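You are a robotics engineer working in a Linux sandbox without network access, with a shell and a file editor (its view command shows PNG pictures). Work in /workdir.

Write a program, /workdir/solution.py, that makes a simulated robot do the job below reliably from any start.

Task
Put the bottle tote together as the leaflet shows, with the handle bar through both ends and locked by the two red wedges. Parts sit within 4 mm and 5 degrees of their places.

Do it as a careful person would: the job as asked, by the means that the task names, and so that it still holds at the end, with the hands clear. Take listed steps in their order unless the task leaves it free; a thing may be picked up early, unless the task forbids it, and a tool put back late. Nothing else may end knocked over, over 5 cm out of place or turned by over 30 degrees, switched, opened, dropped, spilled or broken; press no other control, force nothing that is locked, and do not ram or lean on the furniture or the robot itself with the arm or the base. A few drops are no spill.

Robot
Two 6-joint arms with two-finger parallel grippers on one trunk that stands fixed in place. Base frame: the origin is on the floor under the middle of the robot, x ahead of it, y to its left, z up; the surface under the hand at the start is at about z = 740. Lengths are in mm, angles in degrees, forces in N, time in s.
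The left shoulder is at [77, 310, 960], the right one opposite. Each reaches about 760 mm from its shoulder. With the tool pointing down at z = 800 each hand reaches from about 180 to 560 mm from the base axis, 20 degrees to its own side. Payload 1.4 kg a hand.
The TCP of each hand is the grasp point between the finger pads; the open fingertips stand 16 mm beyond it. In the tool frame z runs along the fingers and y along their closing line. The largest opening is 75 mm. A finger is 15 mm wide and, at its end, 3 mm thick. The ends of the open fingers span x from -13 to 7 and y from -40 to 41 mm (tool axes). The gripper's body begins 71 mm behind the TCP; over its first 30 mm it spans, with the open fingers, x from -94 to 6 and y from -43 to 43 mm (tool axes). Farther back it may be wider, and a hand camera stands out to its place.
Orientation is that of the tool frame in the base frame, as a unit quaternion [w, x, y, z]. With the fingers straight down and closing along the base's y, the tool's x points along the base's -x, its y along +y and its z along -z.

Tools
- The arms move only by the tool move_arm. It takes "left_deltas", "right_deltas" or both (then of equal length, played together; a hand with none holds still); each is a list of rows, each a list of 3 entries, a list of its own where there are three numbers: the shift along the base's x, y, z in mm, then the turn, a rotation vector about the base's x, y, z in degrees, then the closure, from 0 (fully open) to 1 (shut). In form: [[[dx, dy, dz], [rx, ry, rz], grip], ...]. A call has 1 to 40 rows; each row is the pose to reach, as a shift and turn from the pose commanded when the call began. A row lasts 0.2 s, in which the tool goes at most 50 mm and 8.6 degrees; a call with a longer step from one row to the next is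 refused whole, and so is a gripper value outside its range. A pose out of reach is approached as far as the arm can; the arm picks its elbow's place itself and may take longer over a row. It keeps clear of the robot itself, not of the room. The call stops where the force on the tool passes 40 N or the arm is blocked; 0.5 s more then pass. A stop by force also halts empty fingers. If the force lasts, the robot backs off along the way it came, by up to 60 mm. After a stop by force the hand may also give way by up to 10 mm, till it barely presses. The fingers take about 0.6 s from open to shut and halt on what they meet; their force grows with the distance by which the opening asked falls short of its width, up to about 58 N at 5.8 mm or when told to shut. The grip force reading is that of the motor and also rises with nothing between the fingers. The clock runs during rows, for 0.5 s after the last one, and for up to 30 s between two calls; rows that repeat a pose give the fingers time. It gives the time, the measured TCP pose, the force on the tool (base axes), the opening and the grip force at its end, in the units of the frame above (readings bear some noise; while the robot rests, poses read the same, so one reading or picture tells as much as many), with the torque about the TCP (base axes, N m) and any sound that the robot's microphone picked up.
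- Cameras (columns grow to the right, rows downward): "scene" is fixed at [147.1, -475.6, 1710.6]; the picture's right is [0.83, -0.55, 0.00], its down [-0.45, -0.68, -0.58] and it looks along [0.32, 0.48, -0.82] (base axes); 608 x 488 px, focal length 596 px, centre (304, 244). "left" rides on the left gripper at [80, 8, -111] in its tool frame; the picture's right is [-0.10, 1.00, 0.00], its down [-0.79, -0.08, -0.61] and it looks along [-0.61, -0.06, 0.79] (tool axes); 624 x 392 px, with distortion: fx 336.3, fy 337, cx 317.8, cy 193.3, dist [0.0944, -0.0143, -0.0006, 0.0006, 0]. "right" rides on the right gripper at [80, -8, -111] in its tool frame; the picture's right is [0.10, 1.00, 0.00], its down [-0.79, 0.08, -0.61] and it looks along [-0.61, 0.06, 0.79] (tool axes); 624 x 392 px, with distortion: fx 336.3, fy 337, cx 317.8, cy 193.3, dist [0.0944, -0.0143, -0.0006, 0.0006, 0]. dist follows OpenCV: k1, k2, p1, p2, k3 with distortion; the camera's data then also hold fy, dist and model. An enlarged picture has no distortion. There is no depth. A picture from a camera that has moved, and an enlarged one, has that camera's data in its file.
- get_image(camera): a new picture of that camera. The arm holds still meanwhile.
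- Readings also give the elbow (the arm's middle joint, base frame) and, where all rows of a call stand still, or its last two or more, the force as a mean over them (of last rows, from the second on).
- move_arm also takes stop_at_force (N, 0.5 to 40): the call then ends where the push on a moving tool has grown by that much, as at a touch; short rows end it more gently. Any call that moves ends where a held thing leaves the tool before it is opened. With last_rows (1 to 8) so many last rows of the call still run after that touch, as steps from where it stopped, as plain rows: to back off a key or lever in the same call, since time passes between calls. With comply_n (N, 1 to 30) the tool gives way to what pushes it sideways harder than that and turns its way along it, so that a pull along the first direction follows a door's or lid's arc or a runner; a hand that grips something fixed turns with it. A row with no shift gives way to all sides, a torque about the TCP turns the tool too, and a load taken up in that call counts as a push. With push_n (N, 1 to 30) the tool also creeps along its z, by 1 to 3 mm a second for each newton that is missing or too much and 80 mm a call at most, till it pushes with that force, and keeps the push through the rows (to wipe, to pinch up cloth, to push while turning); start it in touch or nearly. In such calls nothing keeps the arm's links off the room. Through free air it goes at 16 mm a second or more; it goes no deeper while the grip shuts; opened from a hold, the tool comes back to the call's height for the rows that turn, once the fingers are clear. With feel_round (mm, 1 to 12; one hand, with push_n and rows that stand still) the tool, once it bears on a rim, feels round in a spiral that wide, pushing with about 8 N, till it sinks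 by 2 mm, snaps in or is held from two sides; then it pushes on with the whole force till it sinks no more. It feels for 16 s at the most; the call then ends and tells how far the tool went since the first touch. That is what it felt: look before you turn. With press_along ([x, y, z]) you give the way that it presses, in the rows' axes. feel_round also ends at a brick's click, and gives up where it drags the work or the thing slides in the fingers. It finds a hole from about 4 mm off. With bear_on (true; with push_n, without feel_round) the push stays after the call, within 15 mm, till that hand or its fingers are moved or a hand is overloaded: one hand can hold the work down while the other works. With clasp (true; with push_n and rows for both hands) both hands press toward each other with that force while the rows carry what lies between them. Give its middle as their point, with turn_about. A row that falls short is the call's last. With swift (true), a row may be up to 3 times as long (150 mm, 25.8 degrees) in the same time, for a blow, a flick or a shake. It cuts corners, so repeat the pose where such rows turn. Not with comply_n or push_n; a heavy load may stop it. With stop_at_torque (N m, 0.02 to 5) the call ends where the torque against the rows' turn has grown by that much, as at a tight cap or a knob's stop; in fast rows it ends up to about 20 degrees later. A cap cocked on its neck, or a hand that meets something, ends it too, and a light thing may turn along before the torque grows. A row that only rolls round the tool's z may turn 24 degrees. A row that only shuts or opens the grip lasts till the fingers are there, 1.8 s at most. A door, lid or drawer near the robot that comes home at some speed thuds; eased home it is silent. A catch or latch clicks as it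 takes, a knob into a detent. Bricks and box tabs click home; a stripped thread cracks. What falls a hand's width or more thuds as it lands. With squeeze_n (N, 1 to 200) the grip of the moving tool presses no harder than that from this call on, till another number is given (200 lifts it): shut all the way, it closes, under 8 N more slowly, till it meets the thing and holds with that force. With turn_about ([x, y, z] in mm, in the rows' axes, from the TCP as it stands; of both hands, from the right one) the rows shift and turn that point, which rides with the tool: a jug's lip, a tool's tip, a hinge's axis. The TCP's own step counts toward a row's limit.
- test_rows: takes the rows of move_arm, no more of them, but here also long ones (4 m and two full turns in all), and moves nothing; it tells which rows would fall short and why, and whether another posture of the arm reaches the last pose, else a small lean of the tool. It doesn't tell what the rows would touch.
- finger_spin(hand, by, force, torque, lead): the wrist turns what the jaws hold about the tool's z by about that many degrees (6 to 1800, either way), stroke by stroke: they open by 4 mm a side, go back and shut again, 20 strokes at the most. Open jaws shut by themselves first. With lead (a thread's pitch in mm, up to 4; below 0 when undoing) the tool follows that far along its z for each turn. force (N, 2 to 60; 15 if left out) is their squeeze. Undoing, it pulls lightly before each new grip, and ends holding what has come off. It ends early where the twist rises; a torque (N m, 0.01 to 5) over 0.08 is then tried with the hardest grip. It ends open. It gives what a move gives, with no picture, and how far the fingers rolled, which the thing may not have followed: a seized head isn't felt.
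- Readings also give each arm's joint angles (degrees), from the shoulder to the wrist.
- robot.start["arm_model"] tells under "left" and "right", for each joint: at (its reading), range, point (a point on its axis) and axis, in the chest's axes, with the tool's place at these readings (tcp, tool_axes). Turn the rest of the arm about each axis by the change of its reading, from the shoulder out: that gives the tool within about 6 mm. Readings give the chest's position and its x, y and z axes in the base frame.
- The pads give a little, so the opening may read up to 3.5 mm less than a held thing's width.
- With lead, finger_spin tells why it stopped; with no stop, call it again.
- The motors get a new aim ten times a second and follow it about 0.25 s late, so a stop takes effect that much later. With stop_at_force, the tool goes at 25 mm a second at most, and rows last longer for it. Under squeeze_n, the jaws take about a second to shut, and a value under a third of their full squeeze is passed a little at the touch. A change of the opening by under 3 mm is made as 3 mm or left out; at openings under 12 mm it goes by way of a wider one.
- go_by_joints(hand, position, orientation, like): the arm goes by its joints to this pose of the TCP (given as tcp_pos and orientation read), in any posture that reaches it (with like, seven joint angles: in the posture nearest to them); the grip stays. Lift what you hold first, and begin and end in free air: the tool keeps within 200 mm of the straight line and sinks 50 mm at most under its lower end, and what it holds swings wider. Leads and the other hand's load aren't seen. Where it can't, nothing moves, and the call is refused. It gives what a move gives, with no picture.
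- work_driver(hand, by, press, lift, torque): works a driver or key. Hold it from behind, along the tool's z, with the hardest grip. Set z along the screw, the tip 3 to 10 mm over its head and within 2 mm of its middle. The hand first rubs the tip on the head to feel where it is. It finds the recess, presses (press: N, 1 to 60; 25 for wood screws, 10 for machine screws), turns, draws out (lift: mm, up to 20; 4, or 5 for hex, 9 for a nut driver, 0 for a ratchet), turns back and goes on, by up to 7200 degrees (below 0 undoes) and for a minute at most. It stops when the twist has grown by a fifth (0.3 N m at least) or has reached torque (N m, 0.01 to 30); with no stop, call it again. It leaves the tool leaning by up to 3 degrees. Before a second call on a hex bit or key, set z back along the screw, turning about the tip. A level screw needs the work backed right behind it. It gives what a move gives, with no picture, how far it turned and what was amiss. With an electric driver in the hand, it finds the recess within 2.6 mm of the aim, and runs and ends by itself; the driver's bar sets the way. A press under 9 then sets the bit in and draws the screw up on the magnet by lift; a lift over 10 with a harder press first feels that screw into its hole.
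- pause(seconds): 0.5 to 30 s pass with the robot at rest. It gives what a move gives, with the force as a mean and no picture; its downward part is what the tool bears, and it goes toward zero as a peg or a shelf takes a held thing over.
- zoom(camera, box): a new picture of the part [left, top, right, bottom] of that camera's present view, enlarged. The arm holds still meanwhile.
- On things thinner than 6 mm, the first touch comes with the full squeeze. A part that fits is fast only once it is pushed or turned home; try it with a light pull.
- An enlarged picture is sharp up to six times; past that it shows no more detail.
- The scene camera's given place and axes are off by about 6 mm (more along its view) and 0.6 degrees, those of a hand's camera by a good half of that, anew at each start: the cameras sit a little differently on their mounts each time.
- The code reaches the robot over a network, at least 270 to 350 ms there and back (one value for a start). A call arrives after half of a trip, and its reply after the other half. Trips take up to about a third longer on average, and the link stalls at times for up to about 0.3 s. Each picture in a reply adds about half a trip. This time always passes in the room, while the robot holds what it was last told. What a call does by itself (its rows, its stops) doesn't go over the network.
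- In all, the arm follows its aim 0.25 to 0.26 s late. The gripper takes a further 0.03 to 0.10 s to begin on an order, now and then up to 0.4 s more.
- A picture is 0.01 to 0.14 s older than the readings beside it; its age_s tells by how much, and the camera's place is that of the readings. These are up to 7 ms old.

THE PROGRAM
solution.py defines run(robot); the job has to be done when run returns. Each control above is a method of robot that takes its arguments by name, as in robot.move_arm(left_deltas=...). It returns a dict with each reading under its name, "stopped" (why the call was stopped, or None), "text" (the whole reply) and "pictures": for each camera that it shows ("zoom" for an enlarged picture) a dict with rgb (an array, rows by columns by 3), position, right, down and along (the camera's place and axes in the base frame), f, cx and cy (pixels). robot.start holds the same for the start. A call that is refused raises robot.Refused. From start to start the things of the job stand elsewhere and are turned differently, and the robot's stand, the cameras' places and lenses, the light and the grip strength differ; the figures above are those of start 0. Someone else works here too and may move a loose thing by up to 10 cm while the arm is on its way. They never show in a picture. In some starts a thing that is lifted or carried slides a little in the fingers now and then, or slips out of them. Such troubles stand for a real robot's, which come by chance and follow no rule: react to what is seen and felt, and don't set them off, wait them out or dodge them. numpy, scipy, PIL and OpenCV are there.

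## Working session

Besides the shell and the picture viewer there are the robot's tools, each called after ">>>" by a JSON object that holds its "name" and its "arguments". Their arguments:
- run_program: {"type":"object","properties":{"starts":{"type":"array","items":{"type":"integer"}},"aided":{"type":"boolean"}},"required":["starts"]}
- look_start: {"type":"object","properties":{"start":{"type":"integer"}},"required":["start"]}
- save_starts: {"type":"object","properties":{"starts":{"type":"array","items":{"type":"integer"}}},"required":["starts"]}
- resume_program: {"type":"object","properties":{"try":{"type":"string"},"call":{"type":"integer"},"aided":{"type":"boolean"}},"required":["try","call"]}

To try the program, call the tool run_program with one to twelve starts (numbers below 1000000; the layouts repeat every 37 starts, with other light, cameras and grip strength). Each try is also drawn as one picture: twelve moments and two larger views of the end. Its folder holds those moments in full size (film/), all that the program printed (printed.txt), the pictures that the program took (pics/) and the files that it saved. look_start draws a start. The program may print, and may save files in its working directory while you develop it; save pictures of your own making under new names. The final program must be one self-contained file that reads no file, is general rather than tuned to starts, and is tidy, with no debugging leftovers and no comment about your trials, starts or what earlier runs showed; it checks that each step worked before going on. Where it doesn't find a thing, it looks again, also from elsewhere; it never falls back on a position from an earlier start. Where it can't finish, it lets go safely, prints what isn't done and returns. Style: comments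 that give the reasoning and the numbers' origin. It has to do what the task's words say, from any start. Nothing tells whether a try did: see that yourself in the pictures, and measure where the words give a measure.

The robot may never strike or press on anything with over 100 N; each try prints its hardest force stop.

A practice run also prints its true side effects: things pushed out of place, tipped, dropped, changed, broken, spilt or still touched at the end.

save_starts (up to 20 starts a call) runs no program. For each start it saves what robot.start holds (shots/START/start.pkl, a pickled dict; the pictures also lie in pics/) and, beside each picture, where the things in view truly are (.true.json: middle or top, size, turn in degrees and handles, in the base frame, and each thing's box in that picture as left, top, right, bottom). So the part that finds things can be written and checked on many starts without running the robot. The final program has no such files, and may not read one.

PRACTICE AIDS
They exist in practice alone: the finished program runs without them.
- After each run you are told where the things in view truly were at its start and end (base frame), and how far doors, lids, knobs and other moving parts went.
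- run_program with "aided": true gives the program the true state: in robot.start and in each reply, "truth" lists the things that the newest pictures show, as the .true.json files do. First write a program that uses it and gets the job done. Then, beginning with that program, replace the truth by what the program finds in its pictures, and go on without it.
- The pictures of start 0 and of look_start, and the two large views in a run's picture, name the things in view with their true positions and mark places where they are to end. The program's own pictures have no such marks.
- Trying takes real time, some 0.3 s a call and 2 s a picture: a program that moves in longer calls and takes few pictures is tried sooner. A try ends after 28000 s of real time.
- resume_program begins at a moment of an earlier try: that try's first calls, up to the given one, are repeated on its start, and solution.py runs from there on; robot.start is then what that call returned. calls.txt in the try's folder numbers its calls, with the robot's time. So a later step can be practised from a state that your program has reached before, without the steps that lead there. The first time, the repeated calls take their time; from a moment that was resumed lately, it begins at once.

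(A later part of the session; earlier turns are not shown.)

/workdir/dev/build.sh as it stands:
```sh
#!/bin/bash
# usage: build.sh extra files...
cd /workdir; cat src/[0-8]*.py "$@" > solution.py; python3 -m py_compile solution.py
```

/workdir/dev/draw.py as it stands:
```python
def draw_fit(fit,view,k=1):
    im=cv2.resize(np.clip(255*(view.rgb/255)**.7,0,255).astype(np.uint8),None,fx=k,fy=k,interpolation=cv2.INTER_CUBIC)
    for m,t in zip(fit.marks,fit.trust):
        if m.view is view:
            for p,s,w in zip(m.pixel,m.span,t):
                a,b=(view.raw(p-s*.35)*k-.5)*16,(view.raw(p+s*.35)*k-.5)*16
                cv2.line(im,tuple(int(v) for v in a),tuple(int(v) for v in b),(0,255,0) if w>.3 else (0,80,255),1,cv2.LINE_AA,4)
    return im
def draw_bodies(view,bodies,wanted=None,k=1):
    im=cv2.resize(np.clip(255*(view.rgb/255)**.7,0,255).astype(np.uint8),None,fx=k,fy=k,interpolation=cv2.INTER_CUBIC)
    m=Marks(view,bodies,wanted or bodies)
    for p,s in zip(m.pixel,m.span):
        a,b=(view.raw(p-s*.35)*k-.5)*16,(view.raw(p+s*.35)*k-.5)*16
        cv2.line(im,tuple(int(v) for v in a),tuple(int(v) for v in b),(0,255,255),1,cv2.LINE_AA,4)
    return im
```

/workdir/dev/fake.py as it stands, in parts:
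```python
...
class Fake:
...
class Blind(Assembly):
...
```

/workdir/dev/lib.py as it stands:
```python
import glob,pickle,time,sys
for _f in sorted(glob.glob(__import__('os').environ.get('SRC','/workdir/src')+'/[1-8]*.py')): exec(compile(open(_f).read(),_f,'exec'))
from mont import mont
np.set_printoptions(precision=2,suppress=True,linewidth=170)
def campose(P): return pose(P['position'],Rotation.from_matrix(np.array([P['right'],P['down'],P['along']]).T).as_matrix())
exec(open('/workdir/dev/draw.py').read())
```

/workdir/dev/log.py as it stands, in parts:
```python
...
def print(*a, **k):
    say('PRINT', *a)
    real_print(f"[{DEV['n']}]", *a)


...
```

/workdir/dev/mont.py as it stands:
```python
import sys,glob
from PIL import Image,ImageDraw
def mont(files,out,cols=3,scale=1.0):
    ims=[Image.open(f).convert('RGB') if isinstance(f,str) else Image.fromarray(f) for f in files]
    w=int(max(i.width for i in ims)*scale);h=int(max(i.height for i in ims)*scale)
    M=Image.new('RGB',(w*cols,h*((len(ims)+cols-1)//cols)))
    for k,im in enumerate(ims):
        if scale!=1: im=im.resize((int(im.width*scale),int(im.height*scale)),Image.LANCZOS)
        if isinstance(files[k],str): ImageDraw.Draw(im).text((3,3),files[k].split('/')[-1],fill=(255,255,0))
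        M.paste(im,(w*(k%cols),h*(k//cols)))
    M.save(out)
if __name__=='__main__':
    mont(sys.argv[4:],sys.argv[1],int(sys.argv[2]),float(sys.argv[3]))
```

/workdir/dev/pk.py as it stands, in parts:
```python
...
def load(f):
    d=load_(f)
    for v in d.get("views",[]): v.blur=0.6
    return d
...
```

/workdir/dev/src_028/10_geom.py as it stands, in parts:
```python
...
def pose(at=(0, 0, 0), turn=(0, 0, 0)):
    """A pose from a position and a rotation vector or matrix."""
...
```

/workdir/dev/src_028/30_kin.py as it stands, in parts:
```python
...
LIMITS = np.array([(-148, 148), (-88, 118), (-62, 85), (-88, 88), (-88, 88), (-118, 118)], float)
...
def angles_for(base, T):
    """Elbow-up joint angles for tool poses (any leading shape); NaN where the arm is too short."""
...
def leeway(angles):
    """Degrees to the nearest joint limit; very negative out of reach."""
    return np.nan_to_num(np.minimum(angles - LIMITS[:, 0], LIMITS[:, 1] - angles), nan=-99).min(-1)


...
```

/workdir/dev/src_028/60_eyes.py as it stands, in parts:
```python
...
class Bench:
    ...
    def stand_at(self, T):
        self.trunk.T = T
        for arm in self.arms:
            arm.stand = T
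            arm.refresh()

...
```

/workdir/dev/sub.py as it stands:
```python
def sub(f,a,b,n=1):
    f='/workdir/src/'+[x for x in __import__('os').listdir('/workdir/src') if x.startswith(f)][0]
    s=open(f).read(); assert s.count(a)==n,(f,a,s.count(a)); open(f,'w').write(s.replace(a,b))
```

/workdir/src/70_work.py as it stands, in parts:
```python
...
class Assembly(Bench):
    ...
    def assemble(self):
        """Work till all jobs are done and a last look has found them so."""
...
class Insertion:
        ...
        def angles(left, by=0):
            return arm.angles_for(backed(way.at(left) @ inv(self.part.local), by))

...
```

```bash
cd /workdir && python3 - <<'E'
import pickle,numpy as np,glob
np.set_printoptions(precision=1,suppress=True,linewidth=200)
s=pickle.load(open('runs/029_start67/state_198.pkl','rb'))
print(s.keys())
for a in s['arms']:
    print({k:v for k,v in a.items() if k in('errors',)} if isinstance(a,dict) else a)
E
sed -n 100,175p src/50_plan.py; sed -n 330,437p src/50_plan.py
```

```text
dict_keys(['n', 'start', 'trunk', 'pivot', 'scene', 'tint', 'floor', 'parts', 'lost', 'jobs', 'arms'])
({'local': array([[   0.8,    0.6,    0. , -152. ],
       [   0.5,   -0.8,   -0.3,   36.9],
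       [  -0.1,    0.3,   -1. ,  214.6],
       [   0. ,    0. ,    0. ,    1. ]]), 'pivot': array([   0.,    0., -100.]), 'stand': array([[   1. ,    0. ,    0. , -483.4],
       [  -0. ,    1. ,   -0. ,  -47.8],
       [  -0. ,    0. ,    1. , -755.1],
       [   0. ,    0. ,    0. ,    1. ]]), 'errors': array([ 1.1,  0. ,  0.4,  2.6, -1.8,  0.8, 18.5,  0.1, -1.9, -1.5,  0.7,  0.3, -0.1, -0.2, -0. ,  0.3, -0.2,  0.6,  0.2,  0.5, -0.2]), 'cover': array([[ 0. ,  0. , -0. ,  0. , -0. ,  0. , -0. , -0.1, -0. ,  0. , -0. , -0. ,  0. , -0. ,  0. , -0. , -0. ,  0. ,  0. ,  0. ,  0. ],
       [ 0. ,  0. , -0. , -0. , -0. ,  0. , -0.1,  0. ,  0.1,  0. , -0. ,  0. ,  0. , -0. , -0. ,  0. , -0. ,  0. , -0. ,  0. ,  0. ],
       [-0. , -0. ,  0.1, -0.1,  0. , -0. ,  0.1, -0. ,  0.2, -0. ,  0. ,  0. , -0. ,  0. ,  0. , -0. , -0. , -0. ,  0. , -0. , -0. ],
       [ 0. , -0. , -0.1,  0.1,  0. ,  0. ,  0. ,  0. , -0.3, -0. , -0. , -0. ,  0. , -0. , -0. ,  0. ,  0.1,  0. , -0. ,  0. ,  0. ],
       [-0. , -0. ,  0. ,  0. ,  0. , -0. ,  0. ,  0. ,  0. , -0. ,  0. ,  0. ,  0. ,  0. , -0. , -0. ,  0. , -0. , -0. , -0. , -0. ],
       [ 0. ,  0. , -0. ,  0. , -0. ,  0.2, -0. , -0.1, -0. ,  0. , -0.3, -0. ,  0. ,  0. , -0.1, -0. , -0. ,  0. ,  0. ,  0. , -0. ],
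       [-0. , -0.1,  0.1,  0. ,  0. , -0. ,  0.8,  0.1, -0.3,  0. ,  0. , -0.4, -0. , -0. ,  0. , -0.3,  0. , -0. , -0. , -0. ,  0. ],
       [-0.1,  0. , -0. ,  0. ,  0. , -0.1,  0.1,  0.8,  0.1, -0. , -0.2,  0.1, -0. ,  0. ,  0. ,  0. ,  0.4, -0. , -0. ,  0. , -0. ],
       [-0. ,  0.1,  0.2, -0.3,  0. , -0. , -0.3,  0.1,  2.2,  0.3,  0.1,  0.8, -0. , -0. ,  0. ,  0.1, -0.2,  0. , -0. ,  0. ,  0. ],
       [ 0. ,  0. , -0. , -0. , -0. ,  0. ,  0. , -0. ,  0.3,  0.3, -0.1,  0.1,  0. , -0. , -0. , -0.2, -0.1,  0. ,  0. ,  0. ,  0. ],
       [-0. , -0. ,  0. , -0. ,  0. , -0.3,  0. , -0.2,  0.1, -0.1,  1. , -0. ,  0. , -0. ,  0.3,  0. , -0.2, -0. , -0. , -0. ,  0. ],
       [-0. ,  0. ,  0. , -0. ,  0. , -0. , -0.4,  0.1,  0.8,  0.1, -0. ,  0.9, -0. , -0. ,  0. ,  0.2,  0.1, -0. , -0. ,  0. , -0. ],
       [ 0. ,  0. , -0. ,  0. ,  0. ,  0. , -0. , -0. , -0. ,  0. ,  0. , -0. ,  0. , -0. , -0. , -0. ,  0. , -0. , -0. , -0. ,  0. ],
       [-0. , -0. ,  0. , -0. ,  0. ,  0. , -0. ,  0. , -0. , -0. , -0. , -0. , -0. ,  0. , -0. , -0. , -0. , -0. ,  0. , -0. , -0. ],
       [ 0. , -0. ,  0. , -0. , -0. , -0.1,  0. ,  0. ,  0. , -0. ,  0.3,  0. , -0. , -0. ,  0.1, -0. ,  0. ,  0. ,  0. ,  0. , -0. ],
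       [-0. ,  0. , -0. ,  0. , -0. , -0. , -0.3,  0. ,  0.1, -0.2,  0. ,  0.2, -0. , -0. , -0. ,  1.3,  0. , -0.2,  0. , -0.1, -0. ],
       [-0. , -0. , -0. ,  0.1,  0. , -0. ,  0. ,  0.4, -0.2, -0.1, -0.2,  0.1,  0. , -0. ,  0. ,  0. ,  1.4,  0.1,  0.1, -0. , -0. ],
       [ 0. ,  0. , -0. ,  0. , -0. ,  0. , -0. , -0. ,  0. ,  0. , -0. , -0. , -0. , -0. ,  0. , -0.2,  0.1,  2. , -0.1, -0.1, -0. ],
       [ 0. , -0. ,  0. , -0. , -0. ,  0. , -0. , -0. , -0. ,  0. , -0. , -0. , -0. ,  0. ,  0. ,  0. ,  0.1, -0.1,  0.1, -0. , -0. ],
       [ 0. ,  0. , -0. ,  0. , -0. ,  0. , -0. ,  0. ,  0. ,  0. , -0. ,  0. , -0. , -0. ,  0. , -0.1, -0. , -0.1, -0. ,  0.1,  0. ],
       [ 0. ,  0. , -0. ,  0. , -0. , -0. ,  0. , -0. ,  0. ,  0. ,  0. , -0. ,  0. , -0. , -0. , -0. , -0. , -0. , -0. ,  0. ,  0. ]]), 'reading': array([[  0.8,   0.5,   0.1, 320.7],
       [  0.5,  -0.8,  -0.3,  78.2],
       [ -0.1,   0.3,  -0.9, 978.4],
       [  0. ,   0. ,   0. ,   1. ]]), 'drag': array([-1.,  1.,  1., -1., -1.,  1.]), 'lag': array([0., 0., 0., 0., 0., 0.]), 'opening': 74.9, 'angles': array([-42.2,  -2.2,  19. ,  56.3, -10.8, 102.6]), 'aim': array([[  0.8,   0.5,   0.1, 318.8],
       [  0.5,  -0.8,  -0.3,  76.7],
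       [ -0.1,   0.3,  -0.9, 976.7],
       [  0. ,   0. ,   0. ,   1. ]]), 'wanted': array([-42.3,  -2.6,  19.1,  56.4, -11. , 102.6]), 'asked': 75.0, 'mount': array([[  -0.1,   -0.8,   -0.6,   79.2],
       [   1. ,   -0.1,   -0.1,    8. ],
       [  -0. ,   -0.6,    0.8, -110.1],
       [   0. ,    0. ,    0. ,    1. ]]), 'sighted': True}, array([ 0.1, -0. ]), None)
({'local': array([[  -0.5,    0.9,    0.1, -314.5],
       [   0.8,    0.5,   -0.3, -600.5],
       [  -0.3,   -0.1,   -1. ,  291.3],
       [   0. ,    0. ,    0. ,    1. ]]), 'pivot': array([   0.,    0., -100.]), 'stand': array([[   1. ,    0. ,    0. , -483.4],
       [  -0. ,    1. ,   -0. ,  -47.8],
       [  -0. ,    0. ,    1. , -755.1],
       [   0. ,    0. ,    0. ,    1. ]]), 'errors': array([  0.7,   0.1,  -0.4,  -5.3,  -2.2,  -2.9, -14.7,   4.5,   1.1,  -1.1,   0.6,   2.3,  -0.2,   0. ,  -0.1,   0. ,   0. ,  -0. ,  -0. ,  -0. ,  -0. ]), 'cover': array([[ 0. , -0. ,  0. , -0. , -0. ,  0. ,  0.1, -0.1,  0. ,  0. , -0. ,  0. , -0. ,  0. ,  0. ,  0. , -0. ,  0. , -0. ,  0. , -0. ],
       [-0. ,  0. , -0. , -0. , -0. , -0. , -0.1, -0. ,  0.2,  0. ,  0. ,  0. ,  0. , -0. , -0. , -0. , -0. ,  0. , -0. ,  0. , -0. ],
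       [ 0. , -0. ,  0.1, -0.1, -0. ,  0. ,  0.2,  0. ,  0.3, -0.1,  0. , -0. , -0. ,  0. , -0. ,  0. ,  0. , -0. , -0. ,  0. , -0. ],
       [-0. , -0. , -0.1,  0.1,  0. , -0. , -0. ,  0.1, -0.5,  0. , -0. , -0. ,  0. , -0. ,  0. , -0. , -0. , -0. , -0. , -0. , -0. ],
       [-0. , -0. , -0. ,  0. ,  0. , -0. , -0. ,  0. , -0. , -0. ,  0. ,  0. ,  0. ,  0. , -0. , -0. ,  0. ,  0. ,  0. , -0. ,  0. ],
       [ 0. , -0. ,  0. , -0. , -0. ,  0.2,  0. , -0.1,  0. , -0. , -0.3,  0. , -0. ,  0. , -0.1,  0. , -0. ,  0. , -0. ,  0. , -0. ],
       [ 0.1, -0.1,  0.2, -0. , -0. ,  0. ,  1. ,  0. , -0.3,  0. ,  0. , -0.4, -0. , -0. ,  0. ,  0. , -0. , -0. , -0. ,  0. , -0. ],
       [-0.1, -0. ,  0. ,  0.1,  0. , -0.1,  0. ,  1.2, -0.5,  0.1,  0.1, -0.4,  0. , -0. , -0. , -0. , -0. , -0. ,  0. , -0. ,  0. ],
       [ 0. ,  0.2,  0.3, -0.5, -0. ,  0. , -0.3, -0.5,  3.1, -0.2,  0.1,  0.8, -0. , -0. , -0. , -0. ,  0. ,  0. , -0. ,  0. , -0. ],
       [ 0. ,  0. , -0.1,  0. , -0. , -0. ,  0. ,  0.1, -0.2,  0.4,  0. , -0.2, -0. , -0. ,  0. , -0. , -0. ,  0. ,  0. ,  0. ,  0. ],
       [-0. ,  0. ,  0. , -0. ,  0. , -0.3,  0. ,  0.1,  0.1,  0. ,  1. , -0. ,  0. , -0. ,  0.3, -0. , -0. , -0. , -0. , -0. ,  0. ],
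       [ 0. ,  0. , -0. , -0. ,  0. ,  0. , -0.4, -0.4,  0.8, -0.2, -0. ,  1.1, -0. , -0. ,  0. , -0. ,  0. , -0. , -0. , -0. ,  0. ],
       [-0. ,  0. , -0. ,  0. ,  0. , -0. , -0. ,  0. , -0. , -0. ,  0. , -0. ,  0. , -0. , -0. , -0. ,  0. , -0. , -0. , -0. ,  0. ],
       [ 0. , -0. ,  0. , -0. ,  0. ,  0. , -0. , -0. , -0. , -0. , -0. , -0. , -0. ,  0. , -0. , -0. ,  0. , -0. ,  0. , -0. ,  0. ],
       [ 0. , -0. , -0. ,  0. , -0. , -0.1,  0. , -0. , -0. ,  0. ,  0.3,  0. , -0. , -0. ,  0.1,  0. ,  0. ,  0. , -0. ,  0. , -0. ],
       [ 0. , -0. ,  0. , -0. , -0. ,  0. ,  0. , -0. , -0. , -0. , -0. , -0. , -0. , -0. ,  0. ,  2.6, -0. , -0. , -0. , -0. ,  0. ],
       [-0. , -0. ,  0. , -0. ,  0. , -0. , -0. , -0. ,  0. , -0. , -0. ,  0. ,  0. ,  0. ,  0. , -0. ,  2.6, -0. ,  0. ,  0. ,  0. ],
       [ 0. ,  0. , -0. , -0. ,  0. ,  0. , -0. , -0. ,  0. ,  0. , -0. , -0. , -0. , -0. ,  0. , -0. , -0. ,  2.6, -0. , -0. , -0. ],
       [-0. , -0. , -0. , -0. ,  0. , -0. , -0. ,  0. , -0. ,  0. , -0. , -0. , -0. ,  0. , -0. , -0. ,  0. , -0. ,  0.2,  0. ,  0. ],
       [ 0. ,  0. ,  0. , -0. , -0. ,  0. ,  0. , -0. ,  0. ,  0. , -0. , -0. , -0. , -0. ,  0. , -0. ,  0. , -0. ,  0. ,  0.2, -0. ],
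       [-0. , -0. , -0. , -0. ,  0. , -0. , -0. ,  0. , -0. ,  0. ,  0. ,  0. ,  0. ,  0. , -0. ,  0. ,  0. , -0. ,  0. , -0. ,  0.2]]), 'reading': array([[  -0.5,    0.9,    0.1,  181.1],
       [   0.9,    0.5,   -0.2, -532.2],
       [  -0.2,   -0. ,   -1. , 1042.9],
       [   0. ,    0. ,    0. ,    1. ]]), 'drag': array([-1., -1., -1.,  1., -1., -1.]), 'lag': array([0., 0., 0., 0., 0., 0.]), 'opening': 74.5, 'angles': array([-62.3,  -0.3,  -0.4,  80.6,  -0.1,  -0.2]), 'aim': array([[  -0.5,    0.9,    0.1,  182. ],
       [   0.9,    0.5,   -0.2, -532.5],
       [  -0.2,   -0. ,   -1. , 1042.7],
       [   0. ,    0. ,    0. ,    1. ]]), 'wanted': array([-62.,   0.,   0.,  80.,   0.,   0.]), 'asked': 75.0, 'mount': array([[   0.1,   -0.8,   -0.6,   79.7],
       [   1. ,    0.1,    0.1,   -7.6],
       [   0. ,   -0.6,    0.8, -111.8],
       [   0. ,    0. ,    0. ,    1. ]]), 'sighted': np.False_}, array([ 0., -0.]), None)
        return Grasps(self.poses, self.widths, self.costs + 6 * sum(self.near(T, 20, 25) for T in failed), self.inside)

    def near(self, other, mm, degrees):
        return ((np.linalg.norm(self.poses[:, :3, 3] - other[:3, 3], axis=1) < mm)
                & ((self.poses[:, :3, :3] * other[:3, :3]).sum((1, 2)) > 1 + 2 * np.cos(np.radians(degrees))))


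def posture_cost(arm, T, least=3):
    """Marks for coming close to a joint's limit; endless with less than so many degrees to spare."""
    spare = leeway(arm.angles_for(T))
    return np.where(spare >= least, 7 / np.maximum(spare, 3), np.inf)


def lopsidedness(solid, T, grasps):
    """Marks for how far the part's weight hangs to the side of the pads."""
    lever = (solid.filling.mean(0) - grasps[..., :3, 3]) @ np.swapaxes(T[..., :3, :3], -1, -2)
    return np.linalg.norm(lever[..., :2], axis=-1) / 45 + np.linalg.norm(lever, axis=-1) / 150


class Action:
    """Taking a part up or, run backwards, putting it in.  The hand is open at path[0] and shut along the rest."""

    def __init__(self, part, path, obstacles, rooms, cost, way=None):
        self.part, self.path, self.rooms, self.cost, self.way = part, path, rooms, cost, way
        self.with_part, self.without_part = obstacles

    def guess(self, arm, grasps, least):
        """For all grasps at once: the cost of the posture, and that of being cramped as far as a rough test tells."""
        ajar = -grasps.widths.min() if grasps.inside else min(self.rooms)
        stages = [(self.path[0], 0, ajar), (self.path[-1], 0, 0), (self.path[0], BACK / 2, ajar)]
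        stages += [(T, 0, 0) for T in self.path[1:-1]]
        posture, room = np.zeros(len(grasps.costs)), np.full(len(grasps.costs), 10.0)
        for sparseness in (12, 2):
            for T, by, wider in stages:
                still = np.flatnonzero(np.isfinite(posture) & (room > 0))
                hands = backed(T @ grasps.poses[still], by)
                if sparseness == 12:
                    posture[still] = np.maximum(posture[still], posture_cost(arm, hands, least))
                    still, hands = still[np.isfinite(posture[still])], hands[np.isfinite(posture[still])]
                aside = hands[:, None, :3, 1] * (grasps.widths[still, None, None] + wider) / 2
                for solid, side in ((PALM, 0), (FINGERS[0], 1), (FINGERS[1], -1)):
                    points = np.vstack([solid.corners, solid.skin[::sparseness]]) @ hands[:, :3, :3].transpose(0, 2, 1)
                    gaps = self.without_part.rough_gaps(points + hands[:, None, :3, 3] + side * aside)
                    room[still] = np.minimum(room[still], gaps.min(1) + 1.5)
        cramp = np.where(room > 0, 8 / np.maximum(room, 1), np.inf)
        return self.cost + lopsidedness(self.part.solid, self.path[0], grasps.poses) + posture, cramp

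    def test(self, grip, least):
        """The cost of being cramped, with the opening and the distance to stand back that are the least so."""
        arm, grasp, width = grip.arm, grip.grasp, grip.width

        def gap(obstacles, T, opening):
            angles = arm.angles_for(T)
            return obstacles.gap(arm.shape(angles, opening), 18) if leeway(angles) > 0 else -9

        best = (-9, 0, 0, 0)
        for opening in {grip.ajar(room) for room in self.rooms}:
            room = 10
            for back in BACK * np.arange(6) / 4:
                here = gap(self.with_part, backed(self.path[0] @ grasp, back), opening)
                room = min(room, here)
                if room < max(least, best[0]):
                    break
                # The hand gets to where it stands back, and leaves it, by a free route, which needs more room.
                if back >= BACK / 2:
                    best = max(best, (min(room, here - 7), -abs(back - BACK), opening, back))
        room = best[0]
        for T in self.path[1:]:
            room = min(room, gap(self.without_part, T @ grasp, width)) if room >= least else room
        return (8 / max(room, 1) if room >= least else np.inf), *best[2:]


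class Options:
    """The grasps with which an arm can do one of some actions.  The slow tests are made only when asked for."""

    def __init__(self, arm, grasps, actions, degrees=3, mm=1):
            spare = self.spare(a + (b - a) * done / length)
            if spare < 0:
                return False
            done += 0.8 * spare + 7
        return True

    def costs(self, nodes):
        """For each two nodes, the length of the way between them.  A load is best carried low and well within the
        arms' reach, and a wedge not over the tote, out of which no finger could fetch it: other ways count for more."""
        lengths, load = self.length(nodes[:, None], nodes), self.arm.load
        if load:
            spots = np.array([apply(self.arm.links(node)[-1] @ load.local, load.pivot) for node in nodes])
            # Between nodes the load swings round the shoulder: as complex numbers, the logarithms change evenly.
            shoulder, trunk = self.arm.links(nodes[0])[0][:2, 3] @ (1, 1j), self.arm.stand[:2, 3] @ (1, 1j)
            logs, shares = np.log(spots[:, :2] @ (1, 1j) - shoulder), np.linspace(0.03, 0.97, 16)[:, None, None]
            flat = shoulder + np.exp(shares * logs + (1 - shares) * logs[:, None])
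            over_tote = np.clip(125 - np.maximum(-flat.real, abs(flat.imag) + 10), 0, 40) / 40 * (load.solid is WEDGE)
            astray = np.clip(abs((flat - trunk).real - 440) - 150, 0, 60) / 60
            lengths *= 1 + (spots[:, 2] + spots[:, 2:]) / 500 + (8 * over_tote + 5 * astray).mean(0)
        return lengths + 25  # 25: what a corner is worth

    def waypoints(self, count):
        """Ways out of the two ends, mostly upwards or backwards; and places between them, higher up or nearer by."""
        def middles():
            return self.ends[0] + RANDOM.random((count, 1)) * (self.ends[1] - self.ends[0])

        exits = np.array([self.arm.links(angles)[-1] for angles in self.ends])[RANDOM.integers(2, size=count)]
        out = unit(RANDOM.random((count, 1)) * Z - RANDOM.random((count, 1)) ** 2 * exits[:, :3, 2]
                   + RANDOM.normal(size=(count, 3)) * RANDOM.random((count, 1)) ** 2)
        exits[:, :3, 3] += out * RANDOM.uniform(20, 220, (count, 1))
        nearer = np.array([shifted(self.arm.links(angles)[-1], RANDOM.uniform((-280, 0, -30), (0, 0, 90)))
                           for angles in middles()])
        higher = middles() + RANDOM.normal(size=(count, 6)) * (12, 14, 12, 20, 15, 20) - (0, 14, 0, 0, 0, 0)
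        nodes = np.vstack([self.arm.angles_for(exits), self.arm.angles_for(nearer), higher])
        return np.clip(np.nan_to_num(nodes, nan=-62), LIMITS[:, 0] + 2, LIMITS[:, 1] - 2)

    def corners(self):
        if not self.arm.load and self.clear(*self.ends):
            return self.ends
        for count in (50, 120):
            nodes = np.vstack([self.ends] + [node for node in self.waypoints(count) if self.spare(node) > 0])
            costs, tested = self.costs(nodes), set()
            for _ in range(12 * count):
                total, previous = dijkstra(costs, indices=0, return_predecessors=True)
                if np.isinf(total[1]):
                    break
                path = [1]
                while path[-1]:
                    path.append(previous[path[-1]])
                for edge in map(frozenset, zip(path, path[1:])):
                    i, j = edge
                    if edge not in tested and not self.clear(nodes[i], nodes[j]):
                        costs[i, j] = costs[j, i] = np.inf
                        break
                    tested.add(edge)
                else:
                    return self.eased(nodes[path[::-1]])
        return []

    def eased(self, corners):
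        """Move the corners about, wherever that makes the way clearly cheaper."""
        for k in list(range(1, len(corners) - 1)) * (80 if self.arm.load else 10):
            before, old, after = corners[k - 1:k + 2]
            new = old + RANDOM.random() ** 2 * (before + RANDOM.random() * (after - before) - old)
            new += RANDOM.normal(size=6) * RANDOM.uniform(10, 70) / Arm.LEVERS
            was, would_be = self.costs(np.array([before, after, old, new]))[:2, 2:].sum(0)
            if (would_be < was - 25 and leeway(new) > 2 and self.spare(new) > 0
                    and self.clear(before, new) and self.clear(after, new)):
                corners[k] = new
        return corners

    def rows(self):
        """Slow near obstacles and corners, since the soft joints stray from a fast path."""
        rows, corners = [], self.corners()
        for a, b in zip(corners, corners[1:]):
            length, done = self.length(a, b) + 1e-6, 0
            while done < length:
                room = self.gap(a + (b - a) * done / length)
                done = min(length, done + np.clip(min(0.9 * room, 12 + 0.6 * min(done, length - done)), 7, 42))
                rows.append(a + (b - a) * done / length)
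        return rows


def _sight_turns():
    """Tool orientations, by direction of sight and spin about it, that show a thing above the fingertips."""
    directions = Rotation.from_euler("ZY", [(round_, 90 + down) for round_ in range(0, 360, 20)
                                            for down in (12, 25, 40, 55, 72)], degrees=True).as_matrix()
    # The fingertips begin 30 degrees off the tool's z, and the picture 8 degrees off it.
    spins = Rotation.from_euler("ZY", [(spin, 22) for spin in range(0, 360, 30)], degrees=True).as_matrix()
    return directions[:, None] @ spins, directions[:, :, 2]


SIGHT_TURNS, SIGHT_LINES = _sight_turns()


def vantages(arm, focus, distances, steepest=0):
    """Joint angles from which the hand's camera looks at the focus, one for each direction and distance."""
    found = []
    for distance in distances:
        poses = np.tile(np.eye(4), (*SIGHT_TURNS.shape[:2], 1, 1))
        poses[..., :3, :3] = SIGHT_TURNS
        poses[..., :3, 3] = focus - distance * SIGHT_LINES[:, None] - SIGHT_TURNS @ arm.mount[:3, 3]
        angles = arm.angles_for(poses[-SIGHT_LINES[:, 2] >= steepest])
        spare = np.minimum(leeway(angles), 12) + RANDOM.random(angles.shape[:2])
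        found += [row[k] for row, k, best in zip(angles, spare.argmax(1), spare.max(1)) if best > 5]
    return [found[k] for k in RANDOM.permutation(len(found))]
```

```bash
cd /workdir && cat > dev/t62.py <<'E'
import pickle,glob,numpy as np,os
np.set_printoptions(precision=1,suppress=True,linewidth=200)
rows=[]
for f in sorted(glob.glob('runs/02[2-9]_start*/log.pkl')):
    d=os.path.dirname(f); st=sorted(glob.glob(d+'/state_*.pkl'))
    if not st: continue
    s=pickle.load(open(st[-1],'rb'))
    off={side:a[0]['errors'][:6] for side,a in zip(('left','right'),s['arms'])}
    R=pickle.load(open(f,'rb'))
    for k,(name,kw,r) in enumerate(R):
        if name!='move_arm' or not isinstance(r,dict): continue
        sd=list(kw)[0].split('_')[0]
        sw,sh,_,el,p,y,ro=r[sd+'_joint angles']
        a=np.array([-sw,sh,el-90,p,y-90,-ro])
        rows.append((d[5:],k,sd,a,off[sd],np.linalg.norm(r[sd+'_torque']),r[sd+'_opening']))
for j,lim in ((3,84),(4,80),(5,112)):
    print('joint',j)
    seen={}
    for d,k,sd,a,o,m,op in rows:
        t=a[j]+o[j]
        if abs(t)>lim or abs(a[j])>lim+2:
            key=(d,sd,np.sign(t))
            if key not in seen or abs(t)>abs(seen[key][2]): seen[key]=(k,a[j],t,m)
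    for key,v in sorted(seen.items(),key=lambda kv:-abs(kv[1][2]))[:14]: print(key[:2],v[0],'read %.1f true %.1f M %.2f'%v[1:])
O=np.array([o for *_,o,m,op in rows[::50]]); print(O.std(0),np.abs(O).max(0))
E
python3 dev/t62.py
```

```text
joint 3
('022_start93', 'left') 419 read -86.5 true -89.1 M 0.04
('022_start77', 'right') 443 read -86.8 true -88.9 M 0.01
('024_start111', 'right') 335 read 87.6 true 88.8 M 0.04
('024_start114', 'right') 451 read -86.8 true -88.8 M 0.02
('022_start86', 'left') 223 read 80.8 true 88.1 M 0.02
('022_start92', 'right') 406 read -87.6 true -88.0 M 0.02
('022_start91', 'right') 466 read 82.8 true 87.6 M 0.11
('024_start113', 'left') 441 read 81.7 true 87.5 M 0.02
('024_start121', 'right') 381 read 86.4 true 87.3 M 0.03
('022_start76', 'left') 439 read 81.3 true 87.2 M 0.14
('022_start93', 'right') 213 read 84.3 true 87.2 M 0.01
('029_start66', 'right') 24 read 84.6 true 87.1 M 0.05
('024_start130', 'right') 207 read 84.0 true 87.0 M 0.03
('029_start66', 'left') 5 read 84.3 true 86.8 M 0.04
joint 4
('024_start112', 'left') 300 read -82.2 true -84.3 M 0.02
('022_start83', 'left') 277 read -81.7 true -82.1 M 0.03
('024_start120', 'left') 279 read -81.6 true -82.0 M 0.03
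('024_start129', 'right') 348 read -80.6 true -81.4 M 0.01
('022_start92', 'right') 337 read -80.6 true -81.3 M 0.02
('022_start79', 'left') 488 read -79.7 true -80.3 M 0.08
joint 5
('024_start114', 'left') 201 read -114.5 true -118.1 M 0.03
('022_start77', 'left') 9 read -113.1 true -117.5 M 0.03
('024_start115', 'right') 209 read -112.6 true -117.3 M 0.03
('022_start74', 'right') 425 read -113.3 true -116.7 M 0.03
('024_start116', 'right') 19 read -112.0 true -115.3 M 0.03
('022_start92', 'right') 337 read 116.5 true 115.1 M 0.02
('024_start130', 'right') 430 read -110.6 true -114.9 M 0.10
('023_start74', 'right') 35 read -111.1 true -114.6 M 0.06
('029_start66', 'right') 43 read -113.5 true -114.5 M 0.05
('024_start111', 'right') 329 read -111.2 true -114.4 M 0.09
('022_start92', 'right') 240 read -113.0 true -114.4 M 0.06
('024_start117', 'right') 23 read -111.9 true -114.4 M 0.02
('024_start130', 'left') 524 read 113.1 true 114.0 M 0.02
('024_start112', 'left') 300 read -113.0 true -113.8 M 0.02
[0.5 0.2 0.4 2.5 1.1 2. ] [1.3 0.5 1.  7.3 3.2 5.1]
```

```bash
cd /workdir && cp -r src dev/src_030 && python3 - <<'E'
import sys; sys.path.insert(0,'dev')
from sub import sub
sub('30','''def leeway(angles):
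    """Degrees to the nearest joint limit; very negative out of reach."""
    return np.nan_to_num(np.minimum(angles - LIMITS[:, 0], LIMITS[:, 1] - angles), nan=-99).min(-1)
''','''def leeway(angles, limits=LIMITS):
    """Degrees to the nearest joint limit; very negative out of reach."""
    return np.nan_to_num(np.minimum(angles - limits[:, 0], limits[:, 1] - angles), nan=-99).min(-1)
''')
sub('40','''    def refresh(self):
        self.T = self.links''','''    @property
    def limits(self):
        """What is left of the joints' ranges: commands keep to them by the readings, joints by their true angles."""
        offsets = self.errors[self.OFFSETS]
        return LIMITS - np.c_[np.minimum(offsets, 0), np.maximum(offsets, 0)]

    def refresh(self):
        self.T = self.links''')
sub('50','spare = leeway(arm.angles_for(T))','spare = leeway(arm.angles_for(T), arm.limits)')
sub('50','18) if leeway(angles) > 0 else -9','18) if leeway(angles, arm.limits) > 0 else -9')
sub('50','LIMITS[:, 0] + 2, LIMITS[:, 1] - 2)','*(self.arm.limits + (2, -2)).T)')
sub('50','leeway(new) > 2 and','leeway(new, self.arm.limits) > 2 and')
sub('50','np.minimum(leeway(angles), 12)','np.minimum(leeway(angles, arm.limits), 12)')
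E
awk 'length>120' src/*.py; cat dev/fake.py | head -80
```

```text
from lib import *
class Fake:
    class Refused(Exception): pass
    def __init__(self,s=0):
        self.start=pickle.load(open(f'/workdir/shots/{s}/start.pkl','rb')); self.st=dict(self.start); self.n=0; self.rows=0
        self.T={}
        for side in SHOULDERS:
            w,x,y,z=self.st[side+'_orientation']; self.T[side]=pose(self.st[side+'_tcp_pos'],Rotation.from_quat([x,y,z,w]).as_matrix())
        self.width={}; self.inside={}
    def move_arm(self,**kw):
        self.n+=1
        for side in SHOULDERS:
            rows=kw.get(side+'_deltas')
            if rows:
                assert len(rows)<=40; self.rows+=len(rows)
                T=self.T[side]=moved(self.T[side],np.r_[rows[-1][0],rows[-1][1]]); x,y,z,w=Rotation.from_matrix(T[:3,:3]).as_quat()
                self.st.update({side+'_tcp_pos':T[:3,3],side+'_orientation':[w,x,y,z],side+'_opening':(min if self.inside.get(side) else max)(75*(1-rows[-1][2]),self.width.get(side,0))})
        return dict(self.st,stopped=None,text='')
Arm.GIVE=Arm.FRICTION=np.zeros(6)
class Blind(Assembly):
    def survey(self): pass
    def inspect(self): pass
    def find(self,part,views=()): part.lost=False; return True
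    def look(self,arms,around=None,part=None,spread=None,thorough=False):
        if part:
            for job in self.jobs:
                if job.solid is part.solid and part.parent is None and np.linalg.norm(self.to_seat(part,job))<25:
                    part.T=moved(part.T,self.to_seat(part,job),part.centre)
    def shown(self,*a): return True
    def go_to(self,g):
        super().go_to(g)
        if not g.width:
            p=g.action.part; d=g.action.path[-1][:3,3]-g.action.path[0][:3,3]; print('drag',d.round(),'cost %.1f'%g.cost); T=shifted(p.T,d); o=self.obstacles(p)
            while o.gap([(p.solid,shifted(T,-Z))],1)>-.3: T=shifted(T,-Z)
            p.T=T
    def shut(self,grip,*a):
        self.robot.width[grip.arm.side]=grip.width; self.robot.inside[grip.arm.side]=grip.inside; super().shut(grip,*a)
    def withdraw(self,grip,*a):
        super().withdraw(grip,*a); self.robot.width[grip.arm.side]=0; self.robot.inside[grip.arm.side]=False
    def post_watcher(self,*a,**k):
        if not self.watch: return []
        t=time.time(); r=super().post_watcher(*a,**k); print('     watcher',r and r[0].camera.T[:3,3].round(),round(time.time()-t,1)); return r
    def plan(self,job,parts,holder=None):
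        t=time.time(); p=super().plan(job,parts,holder)
        if not p: return p
        g=p[0] if len(p)==1 else p[1]; a=g.action
        print('  ',job.name,('notc' if g.inside else 'take') if not holder else 'put ' if len(p)==1 else 'pass',g.arm.side,a and a.part.name,'cost %.1f act %.1f'%(g.cost,a.cost if a else 0),'at',g.grasp[:3,3].round(),'z',g.grasp[:3,2].round(2),'x',g.grasp[:3,0].round(1),'open',round(g.opening),'t %.1f'%(time.time()-t),flush=True)
        return p
def sim(x0,y0,rails={},err=0,watch=False):
    r=Fake(); a=Blind(r); a.watch=watch; a.stand_at(pose((-x0,-y0,-755)))
    for arm in a.arms:
        arm.errors[:9]=err*RANDOM.normal(size=9)*Arm.SPREAD[:9]*[.5,.5,.5,1,1,1,.6,.2,.5]; arm.refresh()
    for p in a.parts:
        if p.name in rails: p.T=rails[p.name]@pose(-RAIL.centre)
    t=time.time(); print(x0,y0)
    try: a.assemble()
    except DeadEnd as e: print('TROUBLE',e)
    print('calls',r.n,'rows',r.rows,'time',round(time.time()-t))
if __name__=='__main__':
    sim(int(sys.argv[1]),int(sys.argv[2]),watch=len(sys.argv)>3)
```

```bash
cd /workdir && dev/build.sh && cd dev && cat lib.py | head -20 && cat > t63.py <<'E'
from fake import *
import io,contextlib
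for x0,y0 in eval(sys.argv[1]):
    for p,ro in ((7,5),(-7,-5)):
        r=Fake(); a=Blind(r); a.watch=False; a.stand_at(pose((-x0,-y0,-755)))
        for arm,s in zip(a.arms,(1,-1)):
            arm.errors[3]=p; arm.errors[5]=ro*s; arm.errors[6]=-15; arm.refresh()
        t=time.time(); out=io.StringIO()
        with contextlib.redirect_stdout(out):
            try: a.assemble()
            except DeadEnd as e: print('TROUBLE',e)
        L=out.getvalue().splitlines()
        costs=[float(l.split('cost ')[1].split()[0]) for l in L if 'cost ' in l]
        print(x0,y0,p,'calls',r.n,'steps',len(costs),'max cost',max(costs),'time',round(time.time()-t),[l for l in L if 'cost' not in l][:5],flush=True)
E
(OMP_NUM_THREADS=1 timeout 560 python3 t63.py "[(475,0),(475,50),(475,100)]" > /tmp/a.txt 2>&1 &  OMP_NUM_THREADS=1 timeout 560 python3 t63.py "[(525,0),(525,50),(525,100)]" > /tmp/b.txt 2>&1; wait); cat /tmp/a.txt /tmp/b.txt
```

```text
import glob,pickle,time,sys
for _f in sorted(glob.glob(__import__('os').environ.get('SRC','/workdir/src')+'/[1-8]*.py')): exec(compile(open(_f).read(),_f,'exec'))
from mont import mont
np.set_printoptions(precision=2,suppress=True,linewidth=170)
def campose(P): return pose(P['position'],Rotation.from_matrix(np.array([P['right'],P['down'],P['along']]).T).as_matrix())
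exec(open('/workdir/dev/draw.py').read())
475 0 7 calls 137 steps 18 max cost 9.4 time 56 []
475 0 -7 calls 137 steps 18 max cost 9.6 time 56 []
475 50 7 calls 137 steps 18 max cost 10.0 time 59 []
475 50 -7 calls 137 steps 18 max cost 10.0 time 68 []
475 100 7 calls 145 steps 19 max cost 8.5 time 62 []
475 100 -7 calls 145 steps 19 max cost 8.6 time 65 []
525 0 7 calls 165 steps 20 max cost 14.5 time 67 []
525 0 -7 calls 187 steps 22 max cost 12.3 time 72 []
525 50 7 calls 180 steps 22 max cost 13.0 time 71 []
525 50 -7 calls 188 steps 23 max cost 8.7 time 84 []
525 100 7 calls 183 steps 22 max cost 8.0 time 81 []
525 100 -7 calls 186 steps 22 max cost 10.6 time 72 ['there is no grasp that gets the long divider to its place']
```

```bash
cd /workdir/dev && cat > t64.py <<'E'
from fake import *
x0,y0,p,ro,sx=eval(sys.argv[1])
r=Fake(); a=Blind(r); a.watch=False; a.stand_at(pose((-x0,-y0,-755)))
for arm,s in zip(a.arms,(1,-1)):
    arm.errors[3]=p; arm.errors[5]=ro*s; arm.errors[6]=sx; arm.refresh()
a.jobs=a.jobs[:4]
a.assemble()
E
(OMP_NUM_THREADS=1 python3 t64.py "525,100,-7,-5,-15" > /tmp/a.txt 2>&1 &  SRC=/workdir/dev/src_030 OMP_NUM_THREADS=1 python3 t64.py "525,100,-7,-5,-15" > /tmp/b.txt 2>&1; wait); cut -c1-150 /tmp/a.txt; echo; cut -c1-150 /tmp/b.txt
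```

```text
   end take left near end cost 1.8 act 0.0 at [-19.   0. 107.] z [ 0.94  0.   -0.34] x [-0.3  0.  -0.9] open 34 t 1.3
   end put  left near end cost 1.8 act 0.0 at [-19.  -0. 107.] z [ 0.94 -0.   -0.34] x [-0.3 -0.  -0.9] open 29 t 0.3
   end take left far end cost 1.8 act 0.0 at [-19.   0. 107.] z [ 0.94  0.   -0.34] x [-0.3  0.  -0.9] open 34 t 0.4
   end put  left far end cost 1.9 act 0.0 at [-19.  -0. 107.] z [ 0.94 -0.   -0.34] x [-0.3  0.  -0.9] open 29 t 0.3
there is no grasp that gets the long divider to its place
drag [ 0. 60.  0.] cost -1.3
   long divider notc left long divider cost 8.9 act 0.0 at [  0. -14.  76.] z [ 0.    0.94 -0.34] x [ 0.  -0.3 -0.9] open 0 t 5.1
   long divider pass right None cost 1.0 act 0.0 at [78.  0. 57.] z [-1. -0. -0.] x [ 0.  0. -1.] open 24 t 4.3
   long divider pass left long divider cost 4.8 act 0.5 at [-60.   0.  77.] z [-0.17 -0.   -0.98] x [-1.   0.   0.2] open 24 t 3.6
   long divider put  left long divider cost 4.5 act 0.5 at [-60.   0.  77.] z [-0.17 -0.   -0.98] x [-1.   0.   0.2] open 25 t 2.0
   short divider take left short divider cost 1.8 act 0.0 at [-28.   0.  58.] z [ 0.64  0.   -0.77] x [-0.8  0.  -0.6] open 30 t 0.7
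   short divider put  left short divider cost 1.9 act 0.0 at [-28.   0.  58.] z [ 0.64 -0.   -0.77] x [-0.8  0.  -0.6] open 25 t 0.4

   end take left near end cost 1.8 act 0.0 at [-19.   0. 107.] z [ 0.94  0.   -0.34] x [-0.3  0.  -0.9] open 34 t 1.3
   end put  left near end cost 1.8 act 0.0 at [-19.  -0. 107.] z [ 0.94 -0.   -0.34] x [-0.3 -0.  -0.9] open 29 t 0.4
   end take left far end cost 1.8 act 0.0 at [-19.   0. 107.] z [ 0.94  0.   -0.34] x [-0.3  0.  -0.9] open 34 t 0.5
   end put  left far end cost 1.9 act 0.0 at [-19.  -0. 107.] z [ 0.94 -0.   -0.34] x [-0.3  0.  -0.9] open 29 t 0.3
there is no grasp that gets the long divider to its place
drag [ 0. 60.  0.] cost -1.3
   long divider notc left long divider cost 8.9 act 0.0 at [  0. -14.  76.] z [ 0.    0.94 -0.34] x [ 0.  -0.3 -0.9] open 0 t 4.4
   long divider pass right None cost 1.0 act 0.0 at [78.  0. 57.] z [-1. -0. -0.] x [ 0.  0. -1.] open 24 t 4.2
   long divider pass left long divider cost 4.2 act 0.5 at [-60.   0.  77.] z [-0.17 -0.   -0.98] x [-1.   0.   0.2] open 24 t 3.6
   long divider put  left long divider cost 4.0 act 0.5 at [-60.   0.  77.] z [-0.17 -0.   -0.98] x [-1.   0.   0.2] open 25 t 2.1
   short divider take left short divider cost 1.8 act 0.0 at [-28.   0.  58.] z [ 0.64  0.   -0.77] x [-0.8  0.  -0.6] open 30 t 0.8
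   short divider put  left short divider cost 1.9 act 0.0 at [-28.   0.  58.] z [ 0.64 -0.   -0.77] x [-0.8  0.  -0.6] open 25 t 0.4
```

```bash
cd /workdir && cat > dev/t65.py <<'E'
import pickle,glob,numpy as np,os,re
np.set_printoptions(precision=0,suppress=True,linewidth=200)
out=[]
for f in sorted(glob.glob('runs/02[2-9]_start*/log.txt')):
    d=os.path.dirname(f); st=sorted(glob.glob(d+'/state_*.pkl'))
    if not st: continue
    s=pickle.load(open(st[min(3,len(st)-1)],'rb'))
    stand=-s['arms'][0][0]['stand'][:2,3]
    e=[a[0]['errors'] for a in s['arms']]
    t=[re.sub(r' +',' ',l[l.index('TAKE'):]).strip()[:90] for l in open(f) if 'long divider TAKE' in l][:1]
    out.append((round(stand[0]/50-.5),round(stand[1]/50),d[5:],stand,e[0][6:9],e[1][6:9],round(e[0][3]),round(e[1][3]),t))
for o in sorted(out,key=lambda o:o[:2]):
    if o[0]==10: print(*o[2:])
E
python3 dev/t65.py; cat src/15_kit.py
```

```text
022_start79 [524.   1.] [16.  2. -2.] [ 2.  3. -0.] 3 1 ['TAKE right long divider cost 3.8 act 0.0 at [69. 0. 77.] z [0.0, 0.0, -1.0] x [ 1. -0. 0.]']
022_start83 [511.   5.] [-28.   6.   2.] [-16.   6.  -1.] -3 0 ['TAKE right long divider cost 4.7 act 0.0 at [54. 0. 83.] z [-0.17, -0.0, -0.98] x [ 1. 0. ']
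024_start116 [528.   2.] [17.  3. -1.] [7. 4. 0.] 3 1 ['TAKE right long divider cost 3.7 act 0.0 at [69. 0. 77.] z [0.0, 0.0, -1.0] x [ 1. -0. 0.]']
024_start120 [536.  -1.] [-7.  2.  1.] [13.  3.  2.] -4 -1 ['TAKE right long divider cost 4.2 act 0.0 at [44. 0. 83.] z [-0.17, -0.0, -0.98] x [ 1. 0. ']
029_start68 [517.  -4.] [-15.  -5.   2.] [-18.  -5.   1.] -3 -2 ['TAKE right long divider cost 4.1 act 0.0 at [-61. 0. 81.] z [0.0, 0.0, -1.0] x [-1. 0. -0.']
022_start77 [518.  45.] [-6. -3. -1.] [-18.  -6.   3.] 0 -2 ['TAKE right long divider cost 4.3 act 0.0 at [44. 0. 77.] z [-0.17, -0.0, -0.98] x [ 1. 0. ']
022_start93 [522.  62.] [-12.  15.   2.] [ 7. 14. -0.] -2 3 ['TAKE right long divider cost 3.5 act 0.0 at [44. 0. 83.] z [-0.17, -0.0, -0.98] x [ 1. 0. ']
024_start114 [519.  50.] [-5.  2.  1.] [-17.   0.   2.] 0 -2 ['TAKE right long divider cost 1.8 act 0.0 at [11. 0. 54.] z [0.0, 0.0, -1.0] x [-1. 0. -0.]']
024_start130 [524.  52.] [-11.   3.   2.] [9. 3. 0.] -2 3 ['TAKE right long divider cost 3.6 act 0.0 at [44. 0. 83.] z [-0.17, -0.0, -0.98] x [ 1. 0. ']
022_start92 [522. 104.] [4. 3. 0.] [-5.  6.  2.] 1 0 ['TAKE right long divider cost 5.7 act 0.0 at [92. 0. 24.] z [-0.77, -0.0, -0.64] x [ 0.6 0.']
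024_start129 [546. 100.] [24.  0. -0.] [21.  3.  2.] 1 0 ['TAKE right long divider cost 5.9 act 0.0 at [92. 0. 24.] z [-0.77, -0.0, -0.64] x [ 0.6 0.']
# ---------------------------------------------------------------------------
# The kit, measured in enlarged pictures.  A part's x runs along it, its y
# through its thickness, and its origin is the middle of its lower edge.  The
# world's origin is on the board under the middle of the tote's floor, with
# axes like the robot's.  Every joint has 1.5 mm of play.
# ---------------------------------------------------------------------------

END = Solid([box((-55, 55), (-6, 6), (0, 8)), box((-85, 85), (-6, 6), (8, 68)),
             box((-62.25, 62.25), (-6, 6), (68, 88)), slab([(-50, 88), (50, 88), (28, 150), (-28, 150)], 12),
             slab([(-28, 174), (28, 174), (28, 179), (20, 187), (-20, 187), (-28, 179)], 12)]
            + both(box((73.75, 85), (-6, 6), (68, 88)), box((11, 28), (-6, 6), (150, 174))), "cherry")
LONG = Solid([box((-87, 87), (-4, 4), (0, 41))] + both(box((4.75, 87), (-4, 4), (41, 76))), "pine")
SHORT = Solid([box((-61.5, 61.5), (-4, 4), (34, 68))] + both(box((4.75, 61.5), (-4, 4), (0, 34))), "pine")
RAIL = Solid([box((-115, 115), (-5, 5), (20, 40)), box((-87.25, 87.25), (-5, 5), (0, 20))]
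             + both(box((100.75, 115), (-5, 5), (0, 20))), "walnut")
BAR = Solid([box((-100, 100), (-10, 10), (0, 22))]
            + both(np.vstack([box((113.5, 125), (-10, 10), (0, 22)), box((128,), (-7, 7), (3, 19))]),
                   *both(box((100, 113.5), (4.25, 10), (0, 22)), flip=(1, -1, 1))), "pine")
WEDGE = Solid([slab([(-11, 30), (11, 30), (11, 60), (7, 64), (-7, 64), (-11, 60)], 12),
               box((-3.5, 3.5), (-6, 6), (0, 30))], "red")
# Notches as their x, the z of their two ends, and their width.
NOTCHES = {LONG: [(0, 41, 76, 9.5)], SHORT: [(0, 0, 34, 9.5)], RAIL: [(x, 0, 20, 13.5) for x in (-94, 94)]}

FLOOR = Solid([box((-85, 85), (-115, 115), (0, 10))]
              + both(box((-55.75, 55.75), (100.75, 115), (10, 18)), flip=(1, -1, 1))
              + both(box((55.75, 85), (-115, 115), (10, 18)), box((4.75, 55.75), (-87.25, 87.25), (10, 18))), "cherry")
BOARD = Solid([box((-105, 195), (-420, 420), (-15, 0))], "board")
TABLE = Solid([box((-330, 430), (-600, 600), (-45, -15))], "table", outlined=False)
# The leaflet's stand and the scrap pan behind the board, drawn large enough to hold them wherever they stand.
PROPS = Solid([np.vstack([box((220, 400), (-135, 355), (-15,)), box((355, 400), (-135, 355), (265,))]),
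               box((210, 320), (-345, -195), (-15, 16))], None, outlined=False)

ALONG_Y = (0, 0, -90)
STORED = {"far end": (END, pose((-15, 255, 0))), "near end": (END, pose((-15, 320, 0))),
          "long divider": (LONG, pose((30, -280, 0), ALONG_Y)), "short divider": (SHORT, pose((-25, 190, 0))),
          "rail 1": (RAIL, pose((-80, -280, 0), ALONG_Y)), "rail 2": (RAIL, pose((-25, -280, 0), ALONG_Y)),
          "bar": (BAR, pose((165, -280, 12), ALONG_Y)),
          "wedge 1": (WEDGE, pose((-70, 385, 3))), "wedge 2": (WEDGE, pose((0, 385, 3)))}


def holder(name):
    """The two strips between which a plate stands."""
    solid, T = STORED[name]
    inner = solid.size[1] / 2 + 1
    return [apply(T, strip) for strip in both(box((-45, 45), (inner, inner + 10), (0, 18)), flip=(1, -1, 1))]


HOLDERS = Solid([strip for name in list(STORED)[:6] for strip in holder(name)]
                + both(box((86, 101), (-60, 60), (0, 12))) + both(box((-50, 50), (116, 131), (0, 12)), flip=(1, -1, 1))
                + [box((143, 187), (y - 6, y + 6), (0, 12)) for y in (-210, -350)]
                + [box((-95, 25), (367, 403), (0, 33))], "oak")
```

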